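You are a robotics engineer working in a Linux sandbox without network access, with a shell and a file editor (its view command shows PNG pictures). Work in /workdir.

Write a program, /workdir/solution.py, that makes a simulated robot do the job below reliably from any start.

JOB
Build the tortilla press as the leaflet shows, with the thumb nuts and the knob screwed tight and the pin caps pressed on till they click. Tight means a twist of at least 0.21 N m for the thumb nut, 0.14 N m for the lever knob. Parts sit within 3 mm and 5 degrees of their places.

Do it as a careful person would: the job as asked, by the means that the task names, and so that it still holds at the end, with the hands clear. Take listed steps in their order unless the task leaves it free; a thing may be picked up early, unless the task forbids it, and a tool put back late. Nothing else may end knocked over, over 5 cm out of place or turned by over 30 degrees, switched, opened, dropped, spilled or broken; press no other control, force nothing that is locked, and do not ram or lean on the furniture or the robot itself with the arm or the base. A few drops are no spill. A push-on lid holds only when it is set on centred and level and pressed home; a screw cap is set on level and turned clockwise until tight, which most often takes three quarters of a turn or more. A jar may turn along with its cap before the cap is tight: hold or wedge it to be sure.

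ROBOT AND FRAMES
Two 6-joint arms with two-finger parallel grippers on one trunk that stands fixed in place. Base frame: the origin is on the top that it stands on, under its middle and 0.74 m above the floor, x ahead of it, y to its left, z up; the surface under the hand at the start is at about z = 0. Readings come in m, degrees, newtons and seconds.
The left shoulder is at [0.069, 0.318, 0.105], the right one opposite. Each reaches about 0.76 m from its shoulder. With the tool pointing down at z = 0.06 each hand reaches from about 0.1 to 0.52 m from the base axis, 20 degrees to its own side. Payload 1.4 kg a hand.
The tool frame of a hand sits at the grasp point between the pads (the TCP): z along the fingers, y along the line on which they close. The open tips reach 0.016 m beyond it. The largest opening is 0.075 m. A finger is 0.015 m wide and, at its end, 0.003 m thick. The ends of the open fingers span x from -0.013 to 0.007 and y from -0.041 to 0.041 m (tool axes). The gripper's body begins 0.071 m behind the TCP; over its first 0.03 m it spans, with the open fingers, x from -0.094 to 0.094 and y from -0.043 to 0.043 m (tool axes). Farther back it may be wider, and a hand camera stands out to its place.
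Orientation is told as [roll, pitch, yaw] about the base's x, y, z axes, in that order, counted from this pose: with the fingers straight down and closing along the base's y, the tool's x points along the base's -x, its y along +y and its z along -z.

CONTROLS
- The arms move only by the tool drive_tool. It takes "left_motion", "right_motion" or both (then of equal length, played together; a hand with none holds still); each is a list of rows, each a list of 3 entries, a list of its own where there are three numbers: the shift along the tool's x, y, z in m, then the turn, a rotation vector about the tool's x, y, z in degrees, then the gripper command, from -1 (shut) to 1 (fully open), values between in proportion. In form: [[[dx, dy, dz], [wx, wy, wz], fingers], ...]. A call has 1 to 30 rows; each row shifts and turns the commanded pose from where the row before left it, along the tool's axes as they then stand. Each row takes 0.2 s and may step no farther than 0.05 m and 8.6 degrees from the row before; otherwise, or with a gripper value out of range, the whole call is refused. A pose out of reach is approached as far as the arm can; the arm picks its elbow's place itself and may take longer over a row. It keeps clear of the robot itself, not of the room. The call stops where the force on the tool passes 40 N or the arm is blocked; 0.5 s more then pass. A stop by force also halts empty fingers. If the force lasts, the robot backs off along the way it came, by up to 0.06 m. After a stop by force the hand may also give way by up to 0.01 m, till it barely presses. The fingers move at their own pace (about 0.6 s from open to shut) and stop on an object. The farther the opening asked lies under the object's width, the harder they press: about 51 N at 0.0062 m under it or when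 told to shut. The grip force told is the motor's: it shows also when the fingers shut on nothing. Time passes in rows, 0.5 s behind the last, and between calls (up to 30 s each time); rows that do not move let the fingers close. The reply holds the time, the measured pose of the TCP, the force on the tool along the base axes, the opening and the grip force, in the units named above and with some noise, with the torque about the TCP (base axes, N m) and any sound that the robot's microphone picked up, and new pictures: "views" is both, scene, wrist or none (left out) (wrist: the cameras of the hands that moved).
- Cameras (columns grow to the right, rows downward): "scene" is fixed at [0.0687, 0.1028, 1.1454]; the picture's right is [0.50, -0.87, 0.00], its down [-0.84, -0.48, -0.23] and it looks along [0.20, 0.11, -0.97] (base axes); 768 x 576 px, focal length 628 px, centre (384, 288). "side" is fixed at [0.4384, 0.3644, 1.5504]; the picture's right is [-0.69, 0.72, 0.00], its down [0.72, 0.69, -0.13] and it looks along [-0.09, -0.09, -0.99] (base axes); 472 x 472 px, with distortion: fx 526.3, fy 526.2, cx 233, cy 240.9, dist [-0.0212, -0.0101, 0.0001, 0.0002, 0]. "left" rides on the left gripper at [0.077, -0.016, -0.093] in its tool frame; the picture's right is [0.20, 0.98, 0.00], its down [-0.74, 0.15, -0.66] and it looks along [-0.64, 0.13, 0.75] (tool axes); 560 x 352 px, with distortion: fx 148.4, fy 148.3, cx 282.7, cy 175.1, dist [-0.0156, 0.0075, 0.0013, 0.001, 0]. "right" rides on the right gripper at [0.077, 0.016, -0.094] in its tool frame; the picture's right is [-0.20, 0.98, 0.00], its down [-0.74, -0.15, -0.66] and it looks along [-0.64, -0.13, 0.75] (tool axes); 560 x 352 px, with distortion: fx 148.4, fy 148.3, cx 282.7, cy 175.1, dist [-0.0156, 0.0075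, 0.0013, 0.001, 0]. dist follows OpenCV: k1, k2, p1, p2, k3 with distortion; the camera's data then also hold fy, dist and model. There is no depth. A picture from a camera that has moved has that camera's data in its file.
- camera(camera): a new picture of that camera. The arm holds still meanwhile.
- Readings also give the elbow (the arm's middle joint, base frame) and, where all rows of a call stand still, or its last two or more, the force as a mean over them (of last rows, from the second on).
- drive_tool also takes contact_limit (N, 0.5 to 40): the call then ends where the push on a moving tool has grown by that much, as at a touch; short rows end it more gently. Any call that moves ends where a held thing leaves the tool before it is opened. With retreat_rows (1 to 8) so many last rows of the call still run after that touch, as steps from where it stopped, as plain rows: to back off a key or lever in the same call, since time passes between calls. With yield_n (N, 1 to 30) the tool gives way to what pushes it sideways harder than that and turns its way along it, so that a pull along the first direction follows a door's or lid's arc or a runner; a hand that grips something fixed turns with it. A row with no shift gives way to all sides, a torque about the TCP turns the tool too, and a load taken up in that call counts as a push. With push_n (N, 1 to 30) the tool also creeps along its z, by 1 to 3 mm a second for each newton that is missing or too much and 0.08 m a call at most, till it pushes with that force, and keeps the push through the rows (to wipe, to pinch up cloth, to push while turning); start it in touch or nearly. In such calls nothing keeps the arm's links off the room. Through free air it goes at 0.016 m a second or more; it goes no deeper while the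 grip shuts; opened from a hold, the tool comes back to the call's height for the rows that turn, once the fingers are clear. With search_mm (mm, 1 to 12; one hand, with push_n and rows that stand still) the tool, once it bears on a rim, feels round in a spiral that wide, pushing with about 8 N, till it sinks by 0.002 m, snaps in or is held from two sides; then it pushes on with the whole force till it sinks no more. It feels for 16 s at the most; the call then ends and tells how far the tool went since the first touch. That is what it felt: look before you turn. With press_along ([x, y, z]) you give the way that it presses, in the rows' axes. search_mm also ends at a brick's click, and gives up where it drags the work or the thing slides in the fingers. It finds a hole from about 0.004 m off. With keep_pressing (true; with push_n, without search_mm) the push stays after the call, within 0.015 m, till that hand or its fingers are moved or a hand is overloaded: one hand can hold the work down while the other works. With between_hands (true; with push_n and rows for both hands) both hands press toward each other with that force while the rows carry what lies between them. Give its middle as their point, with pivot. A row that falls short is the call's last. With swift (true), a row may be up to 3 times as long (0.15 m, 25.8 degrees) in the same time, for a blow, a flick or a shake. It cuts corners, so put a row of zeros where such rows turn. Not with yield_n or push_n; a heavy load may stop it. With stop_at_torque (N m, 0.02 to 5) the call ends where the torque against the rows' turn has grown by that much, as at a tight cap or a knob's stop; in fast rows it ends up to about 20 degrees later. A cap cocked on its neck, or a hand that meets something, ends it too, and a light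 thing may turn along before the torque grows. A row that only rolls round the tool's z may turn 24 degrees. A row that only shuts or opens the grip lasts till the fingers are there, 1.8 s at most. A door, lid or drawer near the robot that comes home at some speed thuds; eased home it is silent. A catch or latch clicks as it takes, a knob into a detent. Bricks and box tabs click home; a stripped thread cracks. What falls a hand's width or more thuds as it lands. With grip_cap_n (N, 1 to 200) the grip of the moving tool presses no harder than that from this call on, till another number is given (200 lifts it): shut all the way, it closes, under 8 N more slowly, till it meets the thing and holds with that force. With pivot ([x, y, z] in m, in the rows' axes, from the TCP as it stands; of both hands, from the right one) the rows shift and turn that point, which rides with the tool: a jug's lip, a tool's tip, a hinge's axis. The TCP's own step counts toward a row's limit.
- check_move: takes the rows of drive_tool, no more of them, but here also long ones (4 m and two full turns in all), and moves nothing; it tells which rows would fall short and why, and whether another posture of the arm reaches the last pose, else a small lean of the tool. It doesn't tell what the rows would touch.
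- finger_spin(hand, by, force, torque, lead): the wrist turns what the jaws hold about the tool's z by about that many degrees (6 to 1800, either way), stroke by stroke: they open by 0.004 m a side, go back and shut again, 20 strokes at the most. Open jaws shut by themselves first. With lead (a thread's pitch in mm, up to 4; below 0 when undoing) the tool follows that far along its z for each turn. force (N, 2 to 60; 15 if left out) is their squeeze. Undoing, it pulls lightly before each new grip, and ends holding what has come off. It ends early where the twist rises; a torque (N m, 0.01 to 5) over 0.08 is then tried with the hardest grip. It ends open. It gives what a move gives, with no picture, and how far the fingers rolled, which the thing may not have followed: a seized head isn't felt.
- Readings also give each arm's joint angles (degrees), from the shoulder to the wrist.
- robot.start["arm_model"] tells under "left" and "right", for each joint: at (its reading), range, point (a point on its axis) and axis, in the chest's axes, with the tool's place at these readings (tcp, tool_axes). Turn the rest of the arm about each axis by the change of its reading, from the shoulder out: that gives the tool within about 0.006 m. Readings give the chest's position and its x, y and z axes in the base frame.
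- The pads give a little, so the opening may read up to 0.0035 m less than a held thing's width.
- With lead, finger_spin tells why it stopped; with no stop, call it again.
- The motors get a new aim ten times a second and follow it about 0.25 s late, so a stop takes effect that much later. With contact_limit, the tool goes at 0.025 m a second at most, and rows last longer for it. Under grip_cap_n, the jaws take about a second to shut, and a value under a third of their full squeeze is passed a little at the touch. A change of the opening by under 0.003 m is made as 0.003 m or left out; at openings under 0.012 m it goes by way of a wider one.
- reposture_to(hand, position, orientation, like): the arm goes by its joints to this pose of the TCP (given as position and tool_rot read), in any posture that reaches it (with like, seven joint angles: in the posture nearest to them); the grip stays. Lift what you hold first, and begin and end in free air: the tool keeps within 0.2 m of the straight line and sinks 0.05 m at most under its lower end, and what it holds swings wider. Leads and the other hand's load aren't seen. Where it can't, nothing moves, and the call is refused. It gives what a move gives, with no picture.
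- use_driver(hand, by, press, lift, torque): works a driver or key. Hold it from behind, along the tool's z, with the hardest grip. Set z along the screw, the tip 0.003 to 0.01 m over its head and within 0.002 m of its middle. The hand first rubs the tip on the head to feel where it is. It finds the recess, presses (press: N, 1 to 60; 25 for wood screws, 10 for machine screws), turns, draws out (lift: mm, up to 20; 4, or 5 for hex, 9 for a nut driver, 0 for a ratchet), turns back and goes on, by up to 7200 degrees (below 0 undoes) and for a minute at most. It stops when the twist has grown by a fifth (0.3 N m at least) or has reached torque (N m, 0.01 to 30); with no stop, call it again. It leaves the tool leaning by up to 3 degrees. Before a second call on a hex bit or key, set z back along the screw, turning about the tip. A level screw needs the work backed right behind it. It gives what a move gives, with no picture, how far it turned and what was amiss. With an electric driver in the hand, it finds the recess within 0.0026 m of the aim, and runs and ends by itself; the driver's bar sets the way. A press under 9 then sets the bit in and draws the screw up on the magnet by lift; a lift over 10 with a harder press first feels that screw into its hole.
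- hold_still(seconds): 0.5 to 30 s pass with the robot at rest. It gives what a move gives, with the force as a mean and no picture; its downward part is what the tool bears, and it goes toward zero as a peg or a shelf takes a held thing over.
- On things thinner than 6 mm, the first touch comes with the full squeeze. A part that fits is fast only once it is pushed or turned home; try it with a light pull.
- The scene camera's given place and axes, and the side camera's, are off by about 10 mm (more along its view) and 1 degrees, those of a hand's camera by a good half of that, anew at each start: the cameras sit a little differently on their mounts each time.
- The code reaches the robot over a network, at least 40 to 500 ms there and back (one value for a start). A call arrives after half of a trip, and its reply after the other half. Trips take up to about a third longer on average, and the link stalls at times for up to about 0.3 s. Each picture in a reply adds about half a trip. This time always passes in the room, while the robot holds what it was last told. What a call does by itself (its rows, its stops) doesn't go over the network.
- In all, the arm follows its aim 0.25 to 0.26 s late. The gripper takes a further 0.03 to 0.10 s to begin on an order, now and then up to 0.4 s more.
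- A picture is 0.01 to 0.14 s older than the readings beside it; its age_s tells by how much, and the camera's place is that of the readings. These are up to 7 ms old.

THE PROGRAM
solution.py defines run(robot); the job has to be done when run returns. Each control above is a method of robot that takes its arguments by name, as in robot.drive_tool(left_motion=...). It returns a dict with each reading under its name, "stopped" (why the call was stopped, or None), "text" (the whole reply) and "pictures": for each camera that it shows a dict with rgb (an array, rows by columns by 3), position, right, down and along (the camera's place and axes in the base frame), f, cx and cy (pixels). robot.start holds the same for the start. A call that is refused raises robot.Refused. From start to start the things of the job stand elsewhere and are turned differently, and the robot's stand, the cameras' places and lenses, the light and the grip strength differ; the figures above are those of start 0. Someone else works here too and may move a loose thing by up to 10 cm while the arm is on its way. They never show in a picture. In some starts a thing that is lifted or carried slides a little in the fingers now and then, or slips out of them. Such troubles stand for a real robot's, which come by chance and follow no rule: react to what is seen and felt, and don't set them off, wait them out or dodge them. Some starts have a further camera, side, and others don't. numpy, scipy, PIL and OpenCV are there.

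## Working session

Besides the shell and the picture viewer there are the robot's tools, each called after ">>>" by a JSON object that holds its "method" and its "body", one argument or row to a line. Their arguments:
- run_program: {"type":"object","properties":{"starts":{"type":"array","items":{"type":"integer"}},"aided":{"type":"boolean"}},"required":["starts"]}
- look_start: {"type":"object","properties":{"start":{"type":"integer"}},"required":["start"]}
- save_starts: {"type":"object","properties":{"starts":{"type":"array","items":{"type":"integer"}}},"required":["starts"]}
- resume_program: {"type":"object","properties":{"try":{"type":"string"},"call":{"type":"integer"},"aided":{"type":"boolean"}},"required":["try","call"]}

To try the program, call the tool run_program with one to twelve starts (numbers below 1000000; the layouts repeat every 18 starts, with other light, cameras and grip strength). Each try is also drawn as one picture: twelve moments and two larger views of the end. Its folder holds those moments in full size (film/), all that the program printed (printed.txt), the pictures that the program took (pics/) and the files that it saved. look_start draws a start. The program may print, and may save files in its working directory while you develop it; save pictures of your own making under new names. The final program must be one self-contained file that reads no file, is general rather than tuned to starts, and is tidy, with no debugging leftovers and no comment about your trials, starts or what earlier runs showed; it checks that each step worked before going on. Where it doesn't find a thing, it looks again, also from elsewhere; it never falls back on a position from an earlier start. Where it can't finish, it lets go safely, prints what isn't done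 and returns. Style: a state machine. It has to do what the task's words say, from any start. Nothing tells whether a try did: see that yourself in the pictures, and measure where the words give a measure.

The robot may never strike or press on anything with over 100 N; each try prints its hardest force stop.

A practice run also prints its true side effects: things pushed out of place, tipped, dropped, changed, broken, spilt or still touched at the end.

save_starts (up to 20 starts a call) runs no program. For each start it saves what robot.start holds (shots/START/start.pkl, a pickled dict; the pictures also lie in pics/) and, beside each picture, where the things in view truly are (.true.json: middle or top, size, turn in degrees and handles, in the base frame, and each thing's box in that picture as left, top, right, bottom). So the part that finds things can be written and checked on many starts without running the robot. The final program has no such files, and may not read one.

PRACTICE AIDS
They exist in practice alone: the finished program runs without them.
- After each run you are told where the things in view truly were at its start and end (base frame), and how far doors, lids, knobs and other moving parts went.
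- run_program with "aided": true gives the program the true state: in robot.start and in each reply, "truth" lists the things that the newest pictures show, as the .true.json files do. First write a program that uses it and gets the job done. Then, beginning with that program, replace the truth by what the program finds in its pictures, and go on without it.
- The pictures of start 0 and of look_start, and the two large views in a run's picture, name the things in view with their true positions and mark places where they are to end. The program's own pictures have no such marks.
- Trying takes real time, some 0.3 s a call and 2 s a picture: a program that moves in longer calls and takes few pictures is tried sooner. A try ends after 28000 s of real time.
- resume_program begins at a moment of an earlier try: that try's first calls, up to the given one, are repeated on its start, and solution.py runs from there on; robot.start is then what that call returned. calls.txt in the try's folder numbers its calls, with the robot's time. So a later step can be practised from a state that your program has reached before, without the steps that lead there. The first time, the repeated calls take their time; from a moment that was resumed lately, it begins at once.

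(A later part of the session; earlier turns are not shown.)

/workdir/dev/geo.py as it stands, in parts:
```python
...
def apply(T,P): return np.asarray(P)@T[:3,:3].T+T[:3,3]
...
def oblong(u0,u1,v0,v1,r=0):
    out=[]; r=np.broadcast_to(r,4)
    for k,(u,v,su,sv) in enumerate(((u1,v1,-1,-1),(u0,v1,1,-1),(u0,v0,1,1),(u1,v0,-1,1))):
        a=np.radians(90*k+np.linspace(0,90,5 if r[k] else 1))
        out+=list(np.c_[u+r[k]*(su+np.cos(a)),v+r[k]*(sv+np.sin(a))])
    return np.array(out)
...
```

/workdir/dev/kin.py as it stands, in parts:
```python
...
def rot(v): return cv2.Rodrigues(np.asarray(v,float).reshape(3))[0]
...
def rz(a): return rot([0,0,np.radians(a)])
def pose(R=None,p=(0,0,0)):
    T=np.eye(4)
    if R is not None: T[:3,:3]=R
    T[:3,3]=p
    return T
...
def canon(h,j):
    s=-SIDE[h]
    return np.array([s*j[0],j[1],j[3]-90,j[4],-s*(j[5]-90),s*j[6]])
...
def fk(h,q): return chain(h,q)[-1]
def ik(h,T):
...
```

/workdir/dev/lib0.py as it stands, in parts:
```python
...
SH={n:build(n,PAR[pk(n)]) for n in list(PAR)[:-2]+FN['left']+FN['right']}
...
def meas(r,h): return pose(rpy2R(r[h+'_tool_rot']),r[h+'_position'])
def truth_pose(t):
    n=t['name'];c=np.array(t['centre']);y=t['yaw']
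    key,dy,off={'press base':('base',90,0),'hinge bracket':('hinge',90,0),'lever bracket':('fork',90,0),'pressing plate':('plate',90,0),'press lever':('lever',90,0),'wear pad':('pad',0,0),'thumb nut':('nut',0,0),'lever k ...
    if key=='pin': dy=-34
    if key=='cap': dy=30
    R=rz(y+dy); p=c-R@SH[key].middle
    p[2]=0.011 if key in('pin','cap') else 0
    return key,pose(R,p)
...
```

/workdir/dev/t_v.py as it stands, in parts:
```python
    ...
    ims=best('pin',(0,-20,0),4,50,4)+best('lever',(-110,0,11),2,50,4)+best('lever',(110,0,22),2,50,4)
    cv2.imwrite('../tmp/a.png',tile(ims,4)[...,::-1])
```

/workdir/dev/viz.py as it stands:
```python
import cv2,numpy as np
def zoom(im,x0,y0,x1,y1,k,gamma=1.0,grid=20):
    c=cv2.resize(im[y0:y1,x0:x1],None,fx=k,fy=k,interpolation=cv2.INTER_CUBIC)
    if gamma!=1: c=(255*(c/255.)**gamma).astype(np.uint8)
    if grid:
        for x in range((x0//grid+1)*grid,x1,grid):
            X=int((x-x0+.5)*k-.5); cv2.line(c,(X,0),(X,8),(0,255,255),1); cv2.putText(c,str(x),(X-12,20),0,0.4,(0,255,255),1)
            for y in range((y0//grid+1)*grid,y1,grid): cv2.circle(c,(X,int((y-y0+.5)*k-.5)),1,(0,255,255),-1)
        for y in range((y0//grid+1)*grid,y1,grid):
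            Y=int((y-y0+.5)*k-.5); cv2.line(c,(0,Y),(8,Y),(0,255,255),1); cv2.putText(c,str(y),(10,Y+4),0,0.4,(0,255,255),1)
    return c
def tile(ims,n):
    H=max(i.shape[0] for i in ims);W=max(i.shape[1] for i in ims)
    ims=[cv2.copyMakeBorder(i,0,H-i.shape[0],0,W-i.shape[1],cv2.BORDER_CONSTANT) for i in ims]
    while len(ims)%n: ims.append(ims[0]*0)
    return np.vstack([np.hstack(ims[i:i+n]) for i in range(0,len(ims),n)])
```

>>> {"method": "run_program", "body": {
  "starts": [13,4,7],
  "aided": true
}}

```text
start 13: the program ran to its end; ended at 45 s after 45 calls; force stops 0; side effects: none; picture: runs/009_start13/film.png
truly, at the start (base frame, m): press base middle [0.311, 0.042, 0.021], turned -84.0 degrees; hinge bracket middle [0.194, 0.382, 0.025], turned -180.0 degrees; lever bracket middle [0.233, -0.162, 0.046], turned -6.0 degrees; pressing plate middle [0.459, 0.417, 0.031], turned -88.0 degrees; pivot pin middle [0.376, 0.227, 0.011], turned 50.0 degrees; wear pad middle [0.299, -0.251, 0.009], turned 5.0 degrees; press lever middle [0.261, -0.462, 0.017], turned 143.0 degrees; pivot pin middle [0.433, 0.244, 0.011], turned 50.0 degrees; thumb nut middle [0.205, 0.195, 0.008], turned 153.0 degrees; thumb nut middle [0.509, 0.155, 0.008], turned 55.0 degrees; thumb nut middle [0.118, -0.195, 0.008], turned -166.0 degrees; thumb nut middle [0.407, -0.22, 0.008], turned -107.0 degrees; pin cap middle [0.261, -0.109, 0.011], turned -24.0 degrees; pin cap middle [0.374, -0.132, 0.011], turned -42.0 degrees; lever knob middle [0.474, -0.286, 0.017], turned 180.0 degrees; pin rest middle [0.408, 0.225, 0.007], turned -73.0 degrees
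truly, at the end (base frame, m): press base middle [0.311, 0.042, 0.021], turned -84.0 degrees; hinge bracket middle [0.194, 0.382, 0.025], turned -180.0 degrees; lever bracket middle [0.233, -0.162, 0.046], turned -6.0 degrees; pressing plate middle [0.459, 0.417, 0.031], turned -88.0 degrees; pivot pin middle [0.376, 0.227, 0.011], turned 50.0 degrees; wear pad middle [0.299, -0.251, 0.009], turned 5.0 degrees; press lever middle [0.261, -0.462, 0.017], turned 143.0 degrees; pivot pin middle [0.433, 0.244, 0.011], turned 50.0 degrees; thumb nut middle [0.205, 0.195, 0.008], turned 153.0 degrees; thumb nut middle [0.509, 0.155, 0.008], turned 55.0 degrees; thumb nut middle [0.118, -0.195, 0.008], turned -166.0 degrees; thumb nut middle [0.407, -0.22, 0.008], turned -107.0 degrees; pin cap middle [0.261, -0.109, 0.011], turned -24.0 degrees; pin cap middle [0.374, -0.132, 0.011], turned -42.0 degrees; lever knob middle [0.474, -0.286, 0.017], turned 180.0 degrees; pin rest middle [0.408, 0.225, 0.007], turned -73.0 degrees
] [ 0.14 -0.1  -0.01  0.1  -0.22  0.23]
11.2 [0.9 0.9 0.9 1.8 1.8 1.8] [ 0.1   0.11 -0.04  0.22  0.03  0.32]
12.1 [0.75 0.75 0.75 1.5  1.5  1.5 ] [ 0.13  0.14  0.14 -0.03  0.09  0.16]
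13.1 [0.6 0.6 0.6 1.2 1.2 1.2] [0.08 0.27 0.04 0.08 0.24 0.24]
14.0 [0.45 0.45 0.45 0.9  0.9  0.9 ] [0.01 0.35 0.   0.08 0.34 0.28]
14.9 [0.3 0.3 0.3 0.6 0.6 0.6] [ 0.05  0.38 -0.07  0.31  0.47 -0.06]
15.8 [0.15 0.15 0.15 0.3  0.3  0.3 ] [0.08 0.37 0.11 0.28 0.4  0.08]
16.7 [0. 0. 0. 0. 0. 0.] [0.18 0.47 0.03 0.56 0.2  0.28]
17.6 [-0.15 -0.15 -0.15 -0.3  -0.3  -0.3 ] [0.07 0.34 0.09 0.28 0.2  0.34]
18.6 [-0.3 -0.3 -0.3 -0.6 -0.6 -0.6] [0.33 0.36 0.03 0.37 0.17 0.  ]
19.5 [-0.45 -0.45 -0.45 -0.9  -0.9  -0.9 ] [ 0.06  0.49 -0.04  0.6   0.47 -0.05]
20.8 [-0.6 -0.6 -0.6 -1.2 -1.2 -1.2] [ 0.11  0.14  0.2  -0.05  0.13  0.12]
21.8 [-0.75 -0.75 -0.75 -1.5  -1.5  -1.5 ] [ 0.14  0.16  0.16 -0.06  0.35  0.23]
22.6 [-0.9 -0.9 -0.9 -1.8 -1.8 -1.8] [-0.01  0.28  0.06  0.17  0.55  0.09]
23.6 [-1.05 -1.05 -1.05 -2.1  -2.1  -2.1 ] [ 0.13  0.25 -0.13  0.24  0.36  0.19]
24.4 [-1.2 -1.2 -1.2 -2.4 -2.4 -2.4] [-0.01  0.31 -0.1   0.09  0.22  0.31]
25.3 [-1.05 -1.05 -1.05 -2.1  -2.1  -2.1 ] [ 0.02  0.06  0.03 -0.22  0.02  0.01]
26.2 [-0.9 -0.9 -0.9 -1.8 -1.8 -1.8] [ 0.01 -0.05 -0.13 -0.1  -0.31 -0.1 ]
27.1 [-0.75 -0.75 -0.75 -1.5  -1.5  -1.5 ] [-0.13  0.04 -0.11 -0.1  -0.26 -0.2 ]
28.0 [-0.6 -0.6 -0.6 -1.2 -1.2 -1.2] [-0.19 -0.17  0.01 -0.4  -0.15 -0.28]
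28.9 [-0.45 -0.45 -0.45 -0.9  -0.9  -0.9 ] [-0.03 -0.24 -0.05 -0.38 -0.36 -0.22]
29.8 [-0.3 -0.3 -0.3 -0.6 -0.6 -0.6] [-0.2   0.   -0.12 -0.19 -0.13 -0.43]
30.7 [-0.15 -0.15 -0.15 -0.3  -0.3  -0.3 ] [-0.11 -0.04 -0.15 -0.31 -0.44 -0.07]
31.6 [0. 0. 0. 0. 0. 0.] [ 0.08 -0.1  -0.11 -0.32 -0.6   0.03]
32.5 [0. 0. 0. 0. 0. 0.] [ 0.06 -0.11 -0.08 -0.34 -0.59  0.01]
33.4 [0. 0. 0. 0. 0. 0.] [ 0.06 -0.11 -0.08 -0.34 -0.59  0.01]
34.3 [0. 0. 0. 0. 0. 0.] [ 0.06 -0.11 -0.05 -0.37 -0.59  0.01]
35.6 [ 6.  6. -6.  6.  6.  6.] [-0.29 -0.22  0.49 -0.48 -0.15 -0.18]
36.9 [0. 0. 0. 0. 0. 0.] [ 0.19  0.27 -0.01  0.27  0.15  0.05]
38.2 [-6. -6.  6. -6. -6. -6.] [ 0.14  0.3  -0.09  0.25  0.26  0.16]
39.5 [0. 0. 0. 0. 0. 0.] [-0.31 -0.3   0.5  -0.45 -0.04 -0.21]
40.8 [ 3.  3. -3.  3.  3.  3.] [-0.16 -0.41  0.4  -0.47 -0.1  -0.04]
42.1 [0. 0. 0. 0. 0. 0.] [ 0.23  0.34 -0.15  0.3   0.18  0.39]
43.4 [-3. -3.  3. -3. -3. -3.] [-0.12  0.27  0.05  0.16  0.66  0.03]
44.7 [0. 0. 0. 0. 0. 0.] [-0.14 -0.35  0.44 -0.37 -0.2  -0.05]
real 32.17854952812195 Thu Dec 24 06:35:31 2026

start 4: the program ran to its end; ended at 41 s after 45 calls; force stops 0; side effects: none; picture: runs/009_start4/film.png
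truly, at the start (base frame, m): press base middle [0.365, 0.055, 0.021], turned -90.0 degrees; hinge bracket middle [0.225, 0.415, 0.025], turned 111.0 degrees; lever bracket middle [0.156, -0.19, 0.046], turned -176.0 degrees; pressing plate middle [0.489, 0.477, 0.031], turned 1.0 degrees; pivot pin middle [0.428, 0.251, 0.011], turned 21.0 degrees; wear pad middle [0.372, -0.251, 0.009], turned -128.0 degrees; press lever middle [0.372, -0.432, 0.017], turned 69.0 degrees; pivot pin middle [0.487, 0.238, 0.011], turned 21.0 degrees; thumb nut middle [0.113, 0.098, 0.008], turned 131.0 degrees; thumb nut middle [0.399, -0.151, 0.008], turned -117.0 degrees; thumb nut middle [0.2, -0.133, 0.008], turned -106.0 degrees; thumb nut middle [0.516, -0.252, 0.008], turned 173.0 degrees; pin cap middle [0.231, -0.089, 0.011], turned -30.0 degrees; pin cap middle [0.306, -0.087, 0.011], turned -23.0 degrees; lever knob middle [0.458, -0.12, 0.017], turned 1.0 degrees; pin rest middle [0.455, 0.234, 0.007], turned -103.0 degrees
truly, at the end (base frame, m): press base middle [0.365, 0.055, 0.021], turned -90.0 degrees; hinge bracket middle [0.225, 0.415, 0.025], turned 111.0 degrees; lever bracket middle [0.156, -0.19, 0.046], turned -176.0 degrees; pressing plate middle [0.489, 0.477, 0.031], turned 1.0 degrees; pivot pin middle [0.428, 0.251, 0.011], turned 21.0 degrees; wear pad middle [0.372, -0.251, 0.009], turned -128.0 degrees; press lever middle [0.372, -0.432, 0.017], turned 69.0 degrees; pivot pin middle [0.487, 0.238, 0.011], turned 21.0 degrees; thumb nut middle [0.113, 0.098, 0.008], turned 131.0 degrees; thumb nut middle [0.399, -0.151, 0.008], turned -117.0 degrees; thumb nut middle [0.2, -0.133, 0.008], turned -106.0 degrees; thumb nut middle [0.516, -0.252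, 0.008], turned 173.0 degrees; pin cap middle [0.231, -0.089, 0.011], turned -30.0 degrees; pin cap middle [0.306, -0.087, 0.011], turned -23.0 degrees; lever knob middle [0.458, -0.12, 0.017], turned 1.0 degrees; pin rest middle [0.455, 0.234, 0.007], turned -103.0 degrees
05 2.1  2.1  2.1 ] [ 0.09  0.15  0.    0.1  -0.05  0.19]
10.2 [0.9 0.9 0.9 1.8 1.8 1.8] [ 0.24  0.22  0.18 -0.07  0.19  0.07]
11.1 [0.75 0.75 0.75 1.5  1.5  1.5 ] [0.   0.41 0.18 0.05 0.44 0.17]
11.9 [0.6 0.6 0.6 1.2 1.2 1.2] [-0.03 -0.05  0.44 -0.27  0.32  0.12]
12.7 [0.45 0.45 0.45 0.9  0.9  0.9 ] [ 0.08  0.12  0.26  0.08  0.17 -0.06]
13.6 [0.3 0.3 0.3 0.6 0.6 0.6] [0.07 0.16 0.2  0.24 0.07 0.24]
14.4 [0.15 0.15 0.15 0.3  0.3  0.3 ] [0.09 0.28 0.16 0.22 0.3  0.37]
15.2 [0. 0. 0. 0. 0. 0.] [0.11 0.42 0.27 0.13 0.08 0.09]
16.0 [-0.15 -0.15 -0.15 -0.3  -0.3  -0.3 ] [0.07 0.17 0.37 0.08 0.17 0.23]
16.9 [-0.3 -0.3 -0.3 -0.6 -0.6 -0.6] [0.17 0.27 0.1  0.2  0.06 0.02]
17.8 [-0.45 -0.45 -0.45 -0.9  -0.9  -0.9 ] [ 0.07  0.51 -0.07  0.46  0.43  0.35]
18.6 [-0.6 -0.6 -0.6 -1.2 -1.2 -1.2] [0.13 0.38 0.21 0.15 0.07 0.57]
19.4 [-0.75 -0.75 -0.75 -1.5  -1.5  -1.5 ] [-0.02  0.41  0.32  0.06  0.45  0.12]
20.3 [-0.9 -0.9 -0.9 -1.8 -1.8 -1.8] [-0.03  0.19  0.31 -0.16  0.43  0.15]
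21.1 [-1.05 -1.05 -1.05 -2.1  -2.1  -2.1 ] [0.03 0.28 0.27 0.12 0.41 0.23]
21.9 [-1.2 -1.2 -1.2 -2.4 -2.4 -2.4] [0.15 0.15 0.29 0.13 0.12 0.39]
22.7 [-1.05 -1.05 -1.05 -2.1  -2.1  -2.1 ] [-0.02  0.04  0.04  0.02  0.01  0.1 ]
23.6 [-0.9 -0.9 -0.9 -1.8 -1.8 -1.8] [ 0.05 -0.11  0.03 -0.14 -0.4  -0.06]
24.4 [-0.75 -0.75 -0.75 -1.5  -1.5  -1.5 ] [-0.05 -0.26  0.03 -0.22 -0.17 -0.25]
25.4 [-0.6 -0.6 -0.6 -1.2 -1.2 -1.2] [-0.26 -0.17 -0.18 -0.07 -0.15 -0.43]
26.2 [-0.45 -0.45 -0.45 -0.9  -0.9  -0.9 ] [ 0.15 -0.04 -0.32 -0.02 -0.52  0.17]
27.1 [-0.3 -0.3 -0.3 -0.6 -0.6 -0.6] [-0.01 -0.21  0.12 -0.25 -0.34 -0.06]
27.9 [-0.15 -0.15 -0.15 -0.3  -0.3  -0.3 ] [-0.16 -0.33  0.2  -0.34 -0.02 -0.39]
28.7 [0. 0. 0. 0. 0. 0.] [ 0.01 -0.42  0.12 -0.25 -0.38  0.07]
29.6 [0. 0. 0. 0. 0. 0.] [-0.01 -0.43  0.18 -0.3  -0.38  0.05]
30.4 [0. 0. 0. 0. 0. 0.] [-0.01 -0.43  0.18 -0.3  -0.38  0.05]
31.2 [0. 0. 0. 0. 0. 0.] [-0.03 -0.35  0.09 -0.2  -0.32  0.04]
32.5 [ 6.  6. -6.  6.  6.  6.] [-0.25 -0.26 -0.    0.01 -0.43 -0.16]
33.8 [0. 0. 0. 0. 0. 0.] [ 0.01  0.32 -0.43  0.55  0.34 -0.02]
35.0 [-6. -6.  6. -6. -6. -6.] [ 0.19  0.57 -0.35  0.35  0.23  0.42]
36.4 [0. 0. 0. 0. 0. 0.] [-0.05 -0.11  0.1   0.   -0.28 -0.05]
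37.7 [ 3.  3. -3.  3.  3.  3.] [-0.18 -0.38  0.22 -0.14 -0.33 -0.27]
39.0 [0. 0. 0. 0. 0. 0.] [ 0.06  0.38 -0.26  0.21  0.13  0.11]
40.2 [-3. -3.  3. -3. -3. -3.] [ 0.19  0.4  -0.23  0.31  0.41  0.13]
41.4 [0. 0. 0. 0. 0. 0.] [-0.07 -0.44  0.63 -0.42 -0.3   0.01]
real 30.007423639297485 Thu Dec 24 06:35:29 2026

start 7: the program ran to its end; ended at 44 s after 45 calls; force stops 0; side effects: none; picture: runs/009_start7/film.png
truly, at the start (base frame, m): press base middle [0.355, 0.138, 0.021], turned -87.0 degrees; hinge bracket middle [0.159, 0.4, 0.025], turned -175.0 degrees; lever bracket middle [0.161, -0.057, 0.046], turned -51.0 degrees; pressing plate middle [0.496, 0.499, 0.031], turned -90.0 degrees; pivot pin middle [0.39, 0.317, 0.011], turned 40.0 degrees; wear pad middle [0.474, -0.048, 0.009], turned -91.0 degrees; press lever middle [0.461, -0.3, 0.017], turned -142.0 degrees; pivot pin middle [0.449, 0.323, 0.011], turned 40.0 degrees; thumb nut middle [0.241, 0.54, 0.008], turned 117.0 degrees; thumb nut middle [0.497, 0.36, 0.008], turned 94.0 degrees; thumb nut middle [0.299, 0.391, 0.008], turned 106.0 degrees; thumb nut middle [0.402, -0.076, 0.008], turned -11.0 degrees; pin cap middle [0.349, -0.029, 0.011], turned -38.0 degrees; pin cap middle [0.392, -0.011, 0.011], turned -31.0 degrees; lever knob middle [0.333, -0.136, 0.017], turned -63.0 degrees; pin rest middle [0.421, 0.309, 0.007], turned -84.0 degrees
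truly, at the end (base frame, m): press base middle [0.355, 0.138, 0.021], turned -87.0 degrees; hinge bracket middle [0.159, 0.4, 0.025], turned -175.0 degrees; lever bracket middle [0.161, -0.057, 0.046], turned -51.0 degrees; pressing plate middle [0.496, 0.499, 0.031], turned -90.0 degrees; pivot pin middle [0.39, 0.317, 0.011], turned 40.0 degrees; wear pad middle [0.474, -0.048, 0.009], turned -91.0 degrees; press lever middle [0.461, -0.3, 0.017], turned -142.0 degrees; pivot pin middle [0.449, 0.323, 0.011], turned 40.0 degrees; thumb nut middle [0.241, 0.54, 0.008], turned 117.0 degrees; thumb nut middle [0.497, 0.36, 0.008], turned 94.0 degrees; thumb nut middle [0.299, 0.391, 0.008], turned 106.0 degrees; thumb nut middle [0.402, -0.076, 0.008], turned -11.0 degrees; pin cap middle [0.349, -0.029, 0.011], turned -38.0 degrees; pin cap middle [0.392, -0.011, 0.011], turned -31.0 degrees; lever knob middle [0.333, -0.136, 0.017], turned -63.0 degrees; pin rest middle [0.421, 0.309, 0.007], turned -84.0 degrees
  2.1  2.1 ] [ 0.13  0.08 -0.09  0.04 -0.07  0.12]
11.2 [0.9 0.9 0.9 1.8 1.8 1.8] [-0.01  0.18  0.08  0.15  0.23  0.23]
12.2 [0.75 0.75 0.75 1.5  1.5  1.5 ] [ 0.12  0.26 -0.01  0.37  0.08  0.17]
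13.1 [0.6 0.6 0.6 1.2 1.2 1.2] [0.13 0.27 0.11 0.15 0.2  0.29]
13.9 [0.45 0.45 0.45 0.9  0.9  0.9 ] [ 0.06  0.34 -0.02  0.21  0.17  0.32]
14.8 [0.3 0.3 0.3 0.6 0.6 0.6] [0.08 0.29 0.06 0.01 0.3  0.04]
15.7 [0.15 0.15 0.15 0.3  0.3  0.3 ] [0.1  0.43 0.02 0.32 0.16 0.19]
16.6 [0. 0. 0. 0. 0. 0.] [0.15 0.38 0.12 0.04 0.09 0.41]
17.5 [-0.15 -0.15 -0.15 -0.3  -0.3  -0.3 ] [ 0.15  0.15  0.03 -0.05  0.23  0.18]
18.6 [-0.3 -0.3 -0.3 -0.6 -0.6 -0.6] [0.29 0.22 0.17 0.05 0.04 0.33]
19.6 [-0.45 -0.45 -0.45 -0.9  -0.9  -0.9 ] [ 0.1   0.17  0.23 -0.12  0.35  0.12]
20.4 [-0.6 -0.6 -0.6 -1.2 -1.2 -1.2] [0.26 0.3  0.19 0.16 0.05 0.39]
21.3 [-0.75 -0.75 -0.75 -1.5  -1.5  -1.5 ] [ 0.17  0.29  0.28 -0.12  0.19  0.36]
22.2 [-0.9 -0.9 -0.9 -1.8 -1.8 -1.8] [ 0.19  0.57 -0.26  0.35 -0.03  0.48]
23.1 [-1.05 -1.05 -1.05 -2.1  -2.1  -2.1 ] [ 0.15  0.19  0.13 -0.05  0.08  0.19]
24.0 [-1.2 -1.2 -1.2 -2.4 -2.4 -2.4] [0.13 0.35 0.24 0.16 0.04 0.19]
24.9 [-1.05 -1.05 -1.05 -2.1  -2.1  -2.1 ] [ 0.05  0.11  0.19 -0.03 -0.09 -0.02]
25.8 [-0.9 -0.9 -0.9 -1.8 -1.8 -1.8] [-0.14  0.01 -0.   -0.3  -0.02 -0.34]
26.7 [-0.75 -0.75 -0.75 -1.5  -1.5  -1.5 ] [-0.07 -0.07  0.08 -0.41 -0.23 -0.37]
27.6 [-0.6 -0.6 -0.6 -1.2 -1.2 -1.2] [-0.1  -0.19 -0.09 -0.45 -0.22 -0.4 ]
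28.5 [-0.45 -0.45 -0.45 -0.9  -0.9  -0.9 ] [-0.07 -0.15 -0.02 -0.32 -0.32  0.05]
29.4 [-0.3 -0.3 -0.3 -0.6 -0.6 -0.6] [-0.26 -0.28  0.32 -0.47 -0.12 -0.3 ]
30.2 [-0.15 -0.15 -0.15 -0.3  -0.3  -0.3 ] [-0.02 -0.29  0.12 -0.34 -0.2  -0.16]
31.1 [0. 0. 0. 0. 0. 0.] [-0.11  0.11 -0.06 -0.11 -0.14 -0.3 ]
32.0 [0. 0. 0. 0. 0. 0.] [-0.11  0.04  0.02 -0.21 -0.19 -0.3 ]
32.9 [0. 0. 0. 0. 0. 0.] [-0.09  0.05  0.01 -0.2  -0.2  -0.29]
33.8 [0. 0. 0. 0. 0. 0.] [-0.09  0.05  0.01 -0.2  -0.2  -0.29]
35.1 [ 6.  6. -6.  6.  6.  6.] [-0.08 -0.66  0.91 -0.65 -0.29  0.13]
36.4 [0. 0. 0. 0. 0. 0.] [0.23 0.26 0.06 0.   0.12 0.17]
37.7 [-6. -6.  6. -6. -6. -6.] [ 0.25  0.29  0.13 -0.11  0.33  0.07]
39.0 [0. 0. 0. 0. 0. 0.] [-0.15 -0.23  0.38 -0.38 -0.27 -0.16]
40.3 [ 3.  3. -3.  3.  3.  3.] [ 0.09 -0.42  0.39 -0.39 -0.46  0.3 ]
41.6 [0. 0. 0. 0. 0. 0.] [ 0.14  0.34 -0.11  0.12  0.44  0.41]
42.9 [-3. -3.  3. -3. -3. -3.] [ 0.15  0.35 -0.04  0.08  0.35  0.18]
44.2 [0. 0. 0. 0. 0. 0.] [-0.07 -0.29  0.29 -0.32 -0.35  0.  ]
real 30.868509531021118 Thu Dec 24 06:35:27 2026
```

```bash
cd /workdir; head -5 runs/009_start13/printed.txt;  head -3 runs/009_start4/printed.txt; cd dev; python - <<'E'
import time,numpy as np,pickle
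t=time.process_time(); a=np.random.rand(300,300)
for i in range(50): a@a
s=0
for i in range(2000000): s+=i
print('bench',time.process_time()-t)
L=pickle.load(open('../runs/009_start13/log.pkl','rb'))
for n,k,r in L[33:40]: print(r['right_position'],r['right_tool_rot'],r['right_joint angles'],r['right_wrist_force'],r['right_wrist_torque'])
print(L[36][2]['text'])
E
```

```text
/workdir/runs/009_start13 True 2 Thu Dec 24 06:34:59 2026
bench 0.09979943699999999
2.1 [0. 0. 0. 0. 0. 0.] [ 0.06  0.29 -0.16  0.18  0.38 -0.08]
3.1 [0.15 0.15 0.15 0.3  0.3  0.3 ] [-0.12  0.02  0.14 -0.19  0.21 -0.19]
4.0 [0.3 0.3 0.3 0.6 0.6 0.6] [ 0.03 -0.02 -0.04 -0.08 -0.18 -0.26]
/workdir/runs/009_start4 True 2 Thu Dec 24 06:34:59 2026
bench 0.10146107999999998
1.9 [0. 0. 0. 0. 0. 0.] [-0.06  0.36 -0.14 -0.1   0.51 -0.11]
bench 0.35839987399999995
[0.3596, -0.1717, 0.1404] [4.9, -10.0, -10.4] [19.7, 9.8, 0.0, 89.7, 69.4, 90.7, 29.7] [1.3, -0.1, 1.2] [-0.04, -0.01, 0.01]
[0.3569, -0.1699, 0.1391] [4.8, -9.4, -10.4] [20.1, 9.8, 0.0, 90.0, 69.6, 90.6, 30.1] [1.5, 1.0, 1.3] [-0.03, 0.06, 0.01]
[0.3569, -0.17, 0.139] [4.8, -9.4, -10.4] [20.0, 9.8, 0.0, 90.0, 69.6, 90.6, 30.0] [-0.3, -0.3, 1.2] [-0.02, -0.02, 0.01]
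[0.3569, -0.17, 0.139] [4.8, -9.4, -10.4] [20.0, 9.8, 0.0, 90.0, 69.6, 90.6, 30.0] [0.6, 0.4, 0.6] [-0.01, -0.03, -0.01]
[0.3569, -0.17, 0.1389] [4.8, -9.4, -10.4] [20.0, 9.8, 0.0, 90.0, 69.6, 90.6, 30.0] [-0.3, 0.4, -0.4] [-0.03, -0.02, 0.03]
[0.3347, -0.1205, 0.1356] [7.2, 0.0, -9.9] [25.7, 15.8, 0.0, 84.5, 75.5, 84.2, 35.8] [-2.5, -0.7, -1.4] [-0.03, -0.08, 0.0]
[0.3533, -0.1682, 0.1369] [4.9, -8.1, -10.2] [20.2, 10.3, 0.0, 89.9, 70.3, 89.9, 30.1] [-2.0, -0.8, -0.9] [0.08, 0.03, 0.02]
t: 33.4
left_position: [0.3975, 0.2959, 0.1119]
left_tool_rot: [-0.4, 1.2, -0.1]
left_wrist_force: [-0.5, 0.2, 0.4]
left_mean force: [-0.03, -0.07, 0.29]
left_wrist_torque: [-0.02, 0.0, 0.02]
left_width: 0.0749
left_finger_force: 0.0
left_joint angles: [0.4, 25.6, 0.0, 76.2, 79.3, 89.6, 0.4]
left_elbow: [0.1941, 0.299, 0.343]
right_position: [0.3569, -0.17, 0.139]
right_tool_rot: [4.8, -9.4, -10.4]
right_wrist_force: [0.6, 0.4, 0.6]
right_mean force: [0.55, -0.67, 0.75]
right_wrist_torque: [-0.01, -0.03, -0.01]
right_width: 0.0749
right_finger_force: 0.0
right_joint angles: [20.0, 9.8, 0.0, 90.0, 69.6, 90.6, 30.0]
right_elbow: [0.121, -0.2778, 0.3649]
right joints allow a turn about the tool's z of: [90.0, -160.0]
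chest position: [-0.0001, -0.0002, 0.105]
chest axes: [[1.0, 0.0, 0.0], [0.0, 1.0, 0.0], [0.0, 0.0, 1.0]]
```

```bash
cd /workdir/dev; cat > t_x.py <<'E'
from lib0 import *
for s in (13,7):
    L=pickle.load(open(f'../runs/009_start{s}/log.pkl','rb')); h='right'; q0=np.array([20,10,0,70,0,30.]); C=fk(h,q0); P=None
    for n,k,r in L[2:]:
        C0=C
        for d,w,g in k['right_motion']: C=C@pose(rot(np.radians(w)),d)
        M=meas(r,h); print('cmd step',((C-C0)[:3,3]*1000).round(1),'err mm',((M-C)[:3,3]*1000).round(1),'joint err',(canon(h,r['right_joint angles'])-ik(h,C)).round(1))
E
python t_x.py | head -46
```

```text
cmd step [0. 0. 0.] err mm [-0.5  1.3 -0.7] joint err [ 0.1  0.3 -0.1  0.2  0.4 -0.1]
cmd step [-2.3  1.2 -1.3] err mm [ 0.3 -0.1 -0.6] joint err [-0.2  0.   0.1 -0.2  0.2 -0.2]
cmd step [-2.3  1.2 -1.3] err mm [ 0.6 -0.4  0.2] joint err [ 0.  -0.1 -0.  -0.1 -0.2 -0.2]
cmd step [-2.3  1.2 -1.3] err mm [ 1.1 -0.9  0.2] joint err [-0.   0.1 -0.2  0.  -0.3  0. ]
cmd step [-2.3  1.2 -1.2] err mm [ 2.  -0.8  1.2] joint err [-0.2 -0.1 -0.1 -0.3  0.  -0.2]
cmd step [-2.3  1.1 -1.2] err mm [ 2.3 -0.6  1.4] joint err [-0.2 -0.  -0.3 -0.2 -0.1 -0.3]
cmd step [-2.3  1.1 -1.2] err mm [ 1.8 -0.9  1.2] joint err [-0.1 -0.2 -0.1 -0.3 -0.2 -0.4]
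cmd step [-2.3  1.1 -1.2] err mm [ 1.6 -1.3  1.3] joint err [-0.2 -0.3  0.  -0.3 -0.4 -0. ]
cmd step [-2.3  1.1 -1.1] err mm [ 1.7 -0.9  1.6] joint err [-0.  -0.3 -0.1 -0.2 -0.5 -0.1]
cmd step [ 2.3 -1.1  1.1] err mm [-0.5  0.1  0.5] joint err [ 0.1 -0.2  0.   0.1 -0.2  0.2]
cmd step [ 2.3 -1.1  1.2] err mm [-0.9  0.5 -0.3] joint err [ 0.1  0.1 -0.   0.1 -0.   0.4]
cmd step [ 2.3 -1.1  1.2] err mm [-0.8  0.9 -1.3] joint err [0.1 0.3 0.  0.1 0.1 0.1]
cmd step [ 2.3 -1.1  1.2] err mm [-0.8  1.1 -1.4] joint err [ 0.1  0.3 -0.   0.1  0.2  0.2]
cmd step [ 2.3 -1.2  1.2] err mm [-0.5  1.1 -1.7] joint err [0.1 0.2 0.  0.  0.3 0.3]
cmd step [ 2.3 -1.2  1.3] err mm [-1.4  1.2 -1.4] joint err [ 0.   0.3 -0.   0.3  0.5 -0.1]
cmd step [ 2.3 -1.2  1.3] err mm [-1.9  1.1 -2.2] joint err [0.  0.3 0.1 0.3 0.4 0.1]
cmd step [ 2.3 -1.2  1.3] err mm [-2.7  0.9 -2.6] joint err [0.2 0.5 0.  0.6 0.2 0.3]
cmd step [ 2.3 -1.2  1.4] err mm [-1.6  0.7 -2.1] joint err [0.  0.2 0.2 0.2 0.2 0.3]
cmd step [ 2.3 -1.2  1.4] err mm [-2.3  1.7 -2. ] joint err [ 0.3  0.4  0.   0.3  0.1 -0. ]
cmd step [ 2.3 -1.2  1.4] err mm [-2.6  0.8 -2.3] joint err [ 0.1  0.5 -0.   0.6  0.4 -0.1]
cmd step [ 2.3 -1.2  1.5] err mm [-0.8  0.9 -1.6] joint err [ 0.1  0.1  0.2 -0.1  0.1  0.1]
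cmd step [ 2.2 -1.3  1.5] err mm [-0.9  1.8 -1.5] joint err [0.2 0.1 0.1 0.  0.3 0.3]
cmd step [ 2.2 -1.3  1.5] err mm [-1.2  1.2 -1.7] joint err [0.  0.2 0.1 0.1 0.5 0.1]
cmd step [ 2.2 -1.3  1.5] err mm [-0.9  1.7 -0.7] joint err [ 0.1  0.3 -0.   0.2  0.3  0.2]
cmd step [ 2.2 -1.3  1.6] err mm [ 0.1  0.8 -1.2] joint err [ 0.   0.2 -0.   0.   0.2  0.3]
cmd step [-2.2  1.3 -1.6] err mm [ 0.8  0.4 -0.4] joint err [ 0.1  0.1  0.  -0.2  0.  -0. ]
cmd step [-2.2  1.3 -1.5] err mm [ 1.1 -0.6  0.8] joint err [ 0.  -0.  -0.2 -0.1 -0.3 -0.2]
cmd step [-2.2  1.3 -1.5] err mm [ 1.3 -1.2  0.2] joint err [-0.1  0.  -0.1 -0.1 -0.2 -0.2]
cmd step [-2.2  1.3 -1.5] err mm [ 2.  -1.1  0.9] joint err [-0.2 -0.1 -0.  -0.4 -0.1 -0.3]
cmd step [-2.3  1.2 -1.5] err mm [ 1.9 -0.8  1.5] joint err [-0.  -0.3 -0.  -0.3 -0.3 -0.3]
cmd step [-2.3  1.2 -1.4] err mm [ 1.7 -1.3  0.5] joint err [-0.2 -0.  -0.1 -0.2 -0.1 -0.5]
cmd step [-2.3  1.2 -1.4] err mm [ 2.5 -1.2  0.8] joint err [-0.2 -0.1 -0.1 -0.3 -0.4 -0. ]
cmd step [-2.3  1.2 -1.4] err mm [ 2.1 -0.6  0.8] joint err [ 0.1 -0.2  0.  -0.4 -0.6  0.1]
cmd step [0. 0. 0.] err mm [ 2.1 -0.7  0.7] joint err [-0.  -0.2  0.  -0.4 -0.6 -0. ]
cmd step [0. 0. 0.] err mm [ 2.1 -0.7  0.7] joint err [-0.  -0.2  0.  -0.4 -0.6 -0. ]
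cmd step [0. 0. 0.] err mm [ 2.1 -0.7  0.6] joint err [-0.  -0.2  0.  -0.4 -0.6 -0. ]
cmd step [-21.2  50.7  -1.5] err mm [ 1.1 -1.9 -1.1] joint err [-0.3 -0.2  0.5 -0.5 -0.2 -0.2]
cmd step [ 21.2 -50.7   1.5] err mm [-1.5  1.1 -1.4] joint err [ 0.2  0.3 -0.1  0.3  0.1  0.1]
cmd step [ 13.6 -53.4   3.6] err mm [-0.8  1.5 -1.2] joint err [ 0.1  0.3 -0.   0.2  0.3  0.1]
cmd step [-13.6  53.4  -3.6] err mm [ 0.5 -1.9 -0.7] joint err [-0.3 -0.3  0.5 -0.5 -0.  -0.2]
cmd step [-9.7 25.8 -1. ] err mm [ 0.7 -1.1  0.4] joint err [-0.2 -0.4  0.5 -0.6 -0.1 -0.1]
cmd step [  9.7 -25.8   1. ] err mm [-1.1  1.8 -1.1] joint err [ 0.2  0.4 -0.2  0.3  0.2  0.4]
cmd step [  7.8 -26.4   1.6] err mm [-1.   1.  -1.5] joint err [-0.1  0.3  0.   0.2  0.6  0.1]
cmd step [-7.8 26.4 -1.6] err mm [ 0.2 -1.4 -0.2] joint err [-0.2 -0.3  0.5 -0.4 -0.2 -0.1]
cmd step [0. 0. 0.] err mm [ 0.3  1.2 -0.8] joint err [-0.1  0.3 -0.1  0.   0.5 -0.1]
cmd step [-2.3  1.2 -1.3] err mm [ 0.1 -0.  -0.2] joint err [-0.2  0.   0.1 -0.1  0.2 -0.3]
```

```bash
cd /workdir/dev; cat > t_map.py <<'E'
from lib0 import *
import glob
ims=[]
for s in range(18):
    T={}
    for f in glob.glob(f'../shots/{s}/pics/*.true.json'):
        d=json.load(open(f)); d=d if isinstance(d,list) else d.get('things',d)
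        for t in d: T[t['name'],tuple(t['centre'])]=t
    im=np.full((300,560,3),255,np.uint8); px=lambda P:np.c_[280-P[:,1]*340,270-P[:,0]*340].astype(np.int32)
    for y in (0.3,-0.3): c=px(np.array([[0.06,y]]))[0]; cv2.circle(im,c,20,(0,0,0),1); cv2.circle(im,c,int(.45*340),(200,200,200),1)
    cv2.circle(im,(280,270),17,(0,0,0),-1)
    for t in T.values():
        if 'leaflet' in t['name']:
            P=apply(pose(rz(t['yaw']),t['centre']),np.c_[oblong(-.5,.5,-.5,.5)*t['size'][:2],np.zeros(4)]); cv2.polylines(im,[px(P)],True,(150,150,150)); continue
        k,U=truth_pose(t); col=dict(base=(220,170,90),plate=(200,140,60),hinge=(150,150,150),fork=(0,0,0),lever=(120,50,30),pad=(0,200,200),nut=(200,200,0),knob=(255,0,0),cap=(255,0,200),pin=(0,0,255),rest=(0,200,0))[k]
        for V in SH[k].clouds: cv2.fillConvexPoly(im,cv2.convexHull(px(apply(U,V))),col)
    cv2.putText(im,f'{s} n={len(T)}',(5,20),0,0.6,(0,0,0),2); ims.append(cv2.copyMakeBorder(im,1,1,1,1,0))
cv2.imwrite('../tmp/a.png',tile(ims,3)[...,::-1])
E
python t_map.py
```

```text
(no output)
```

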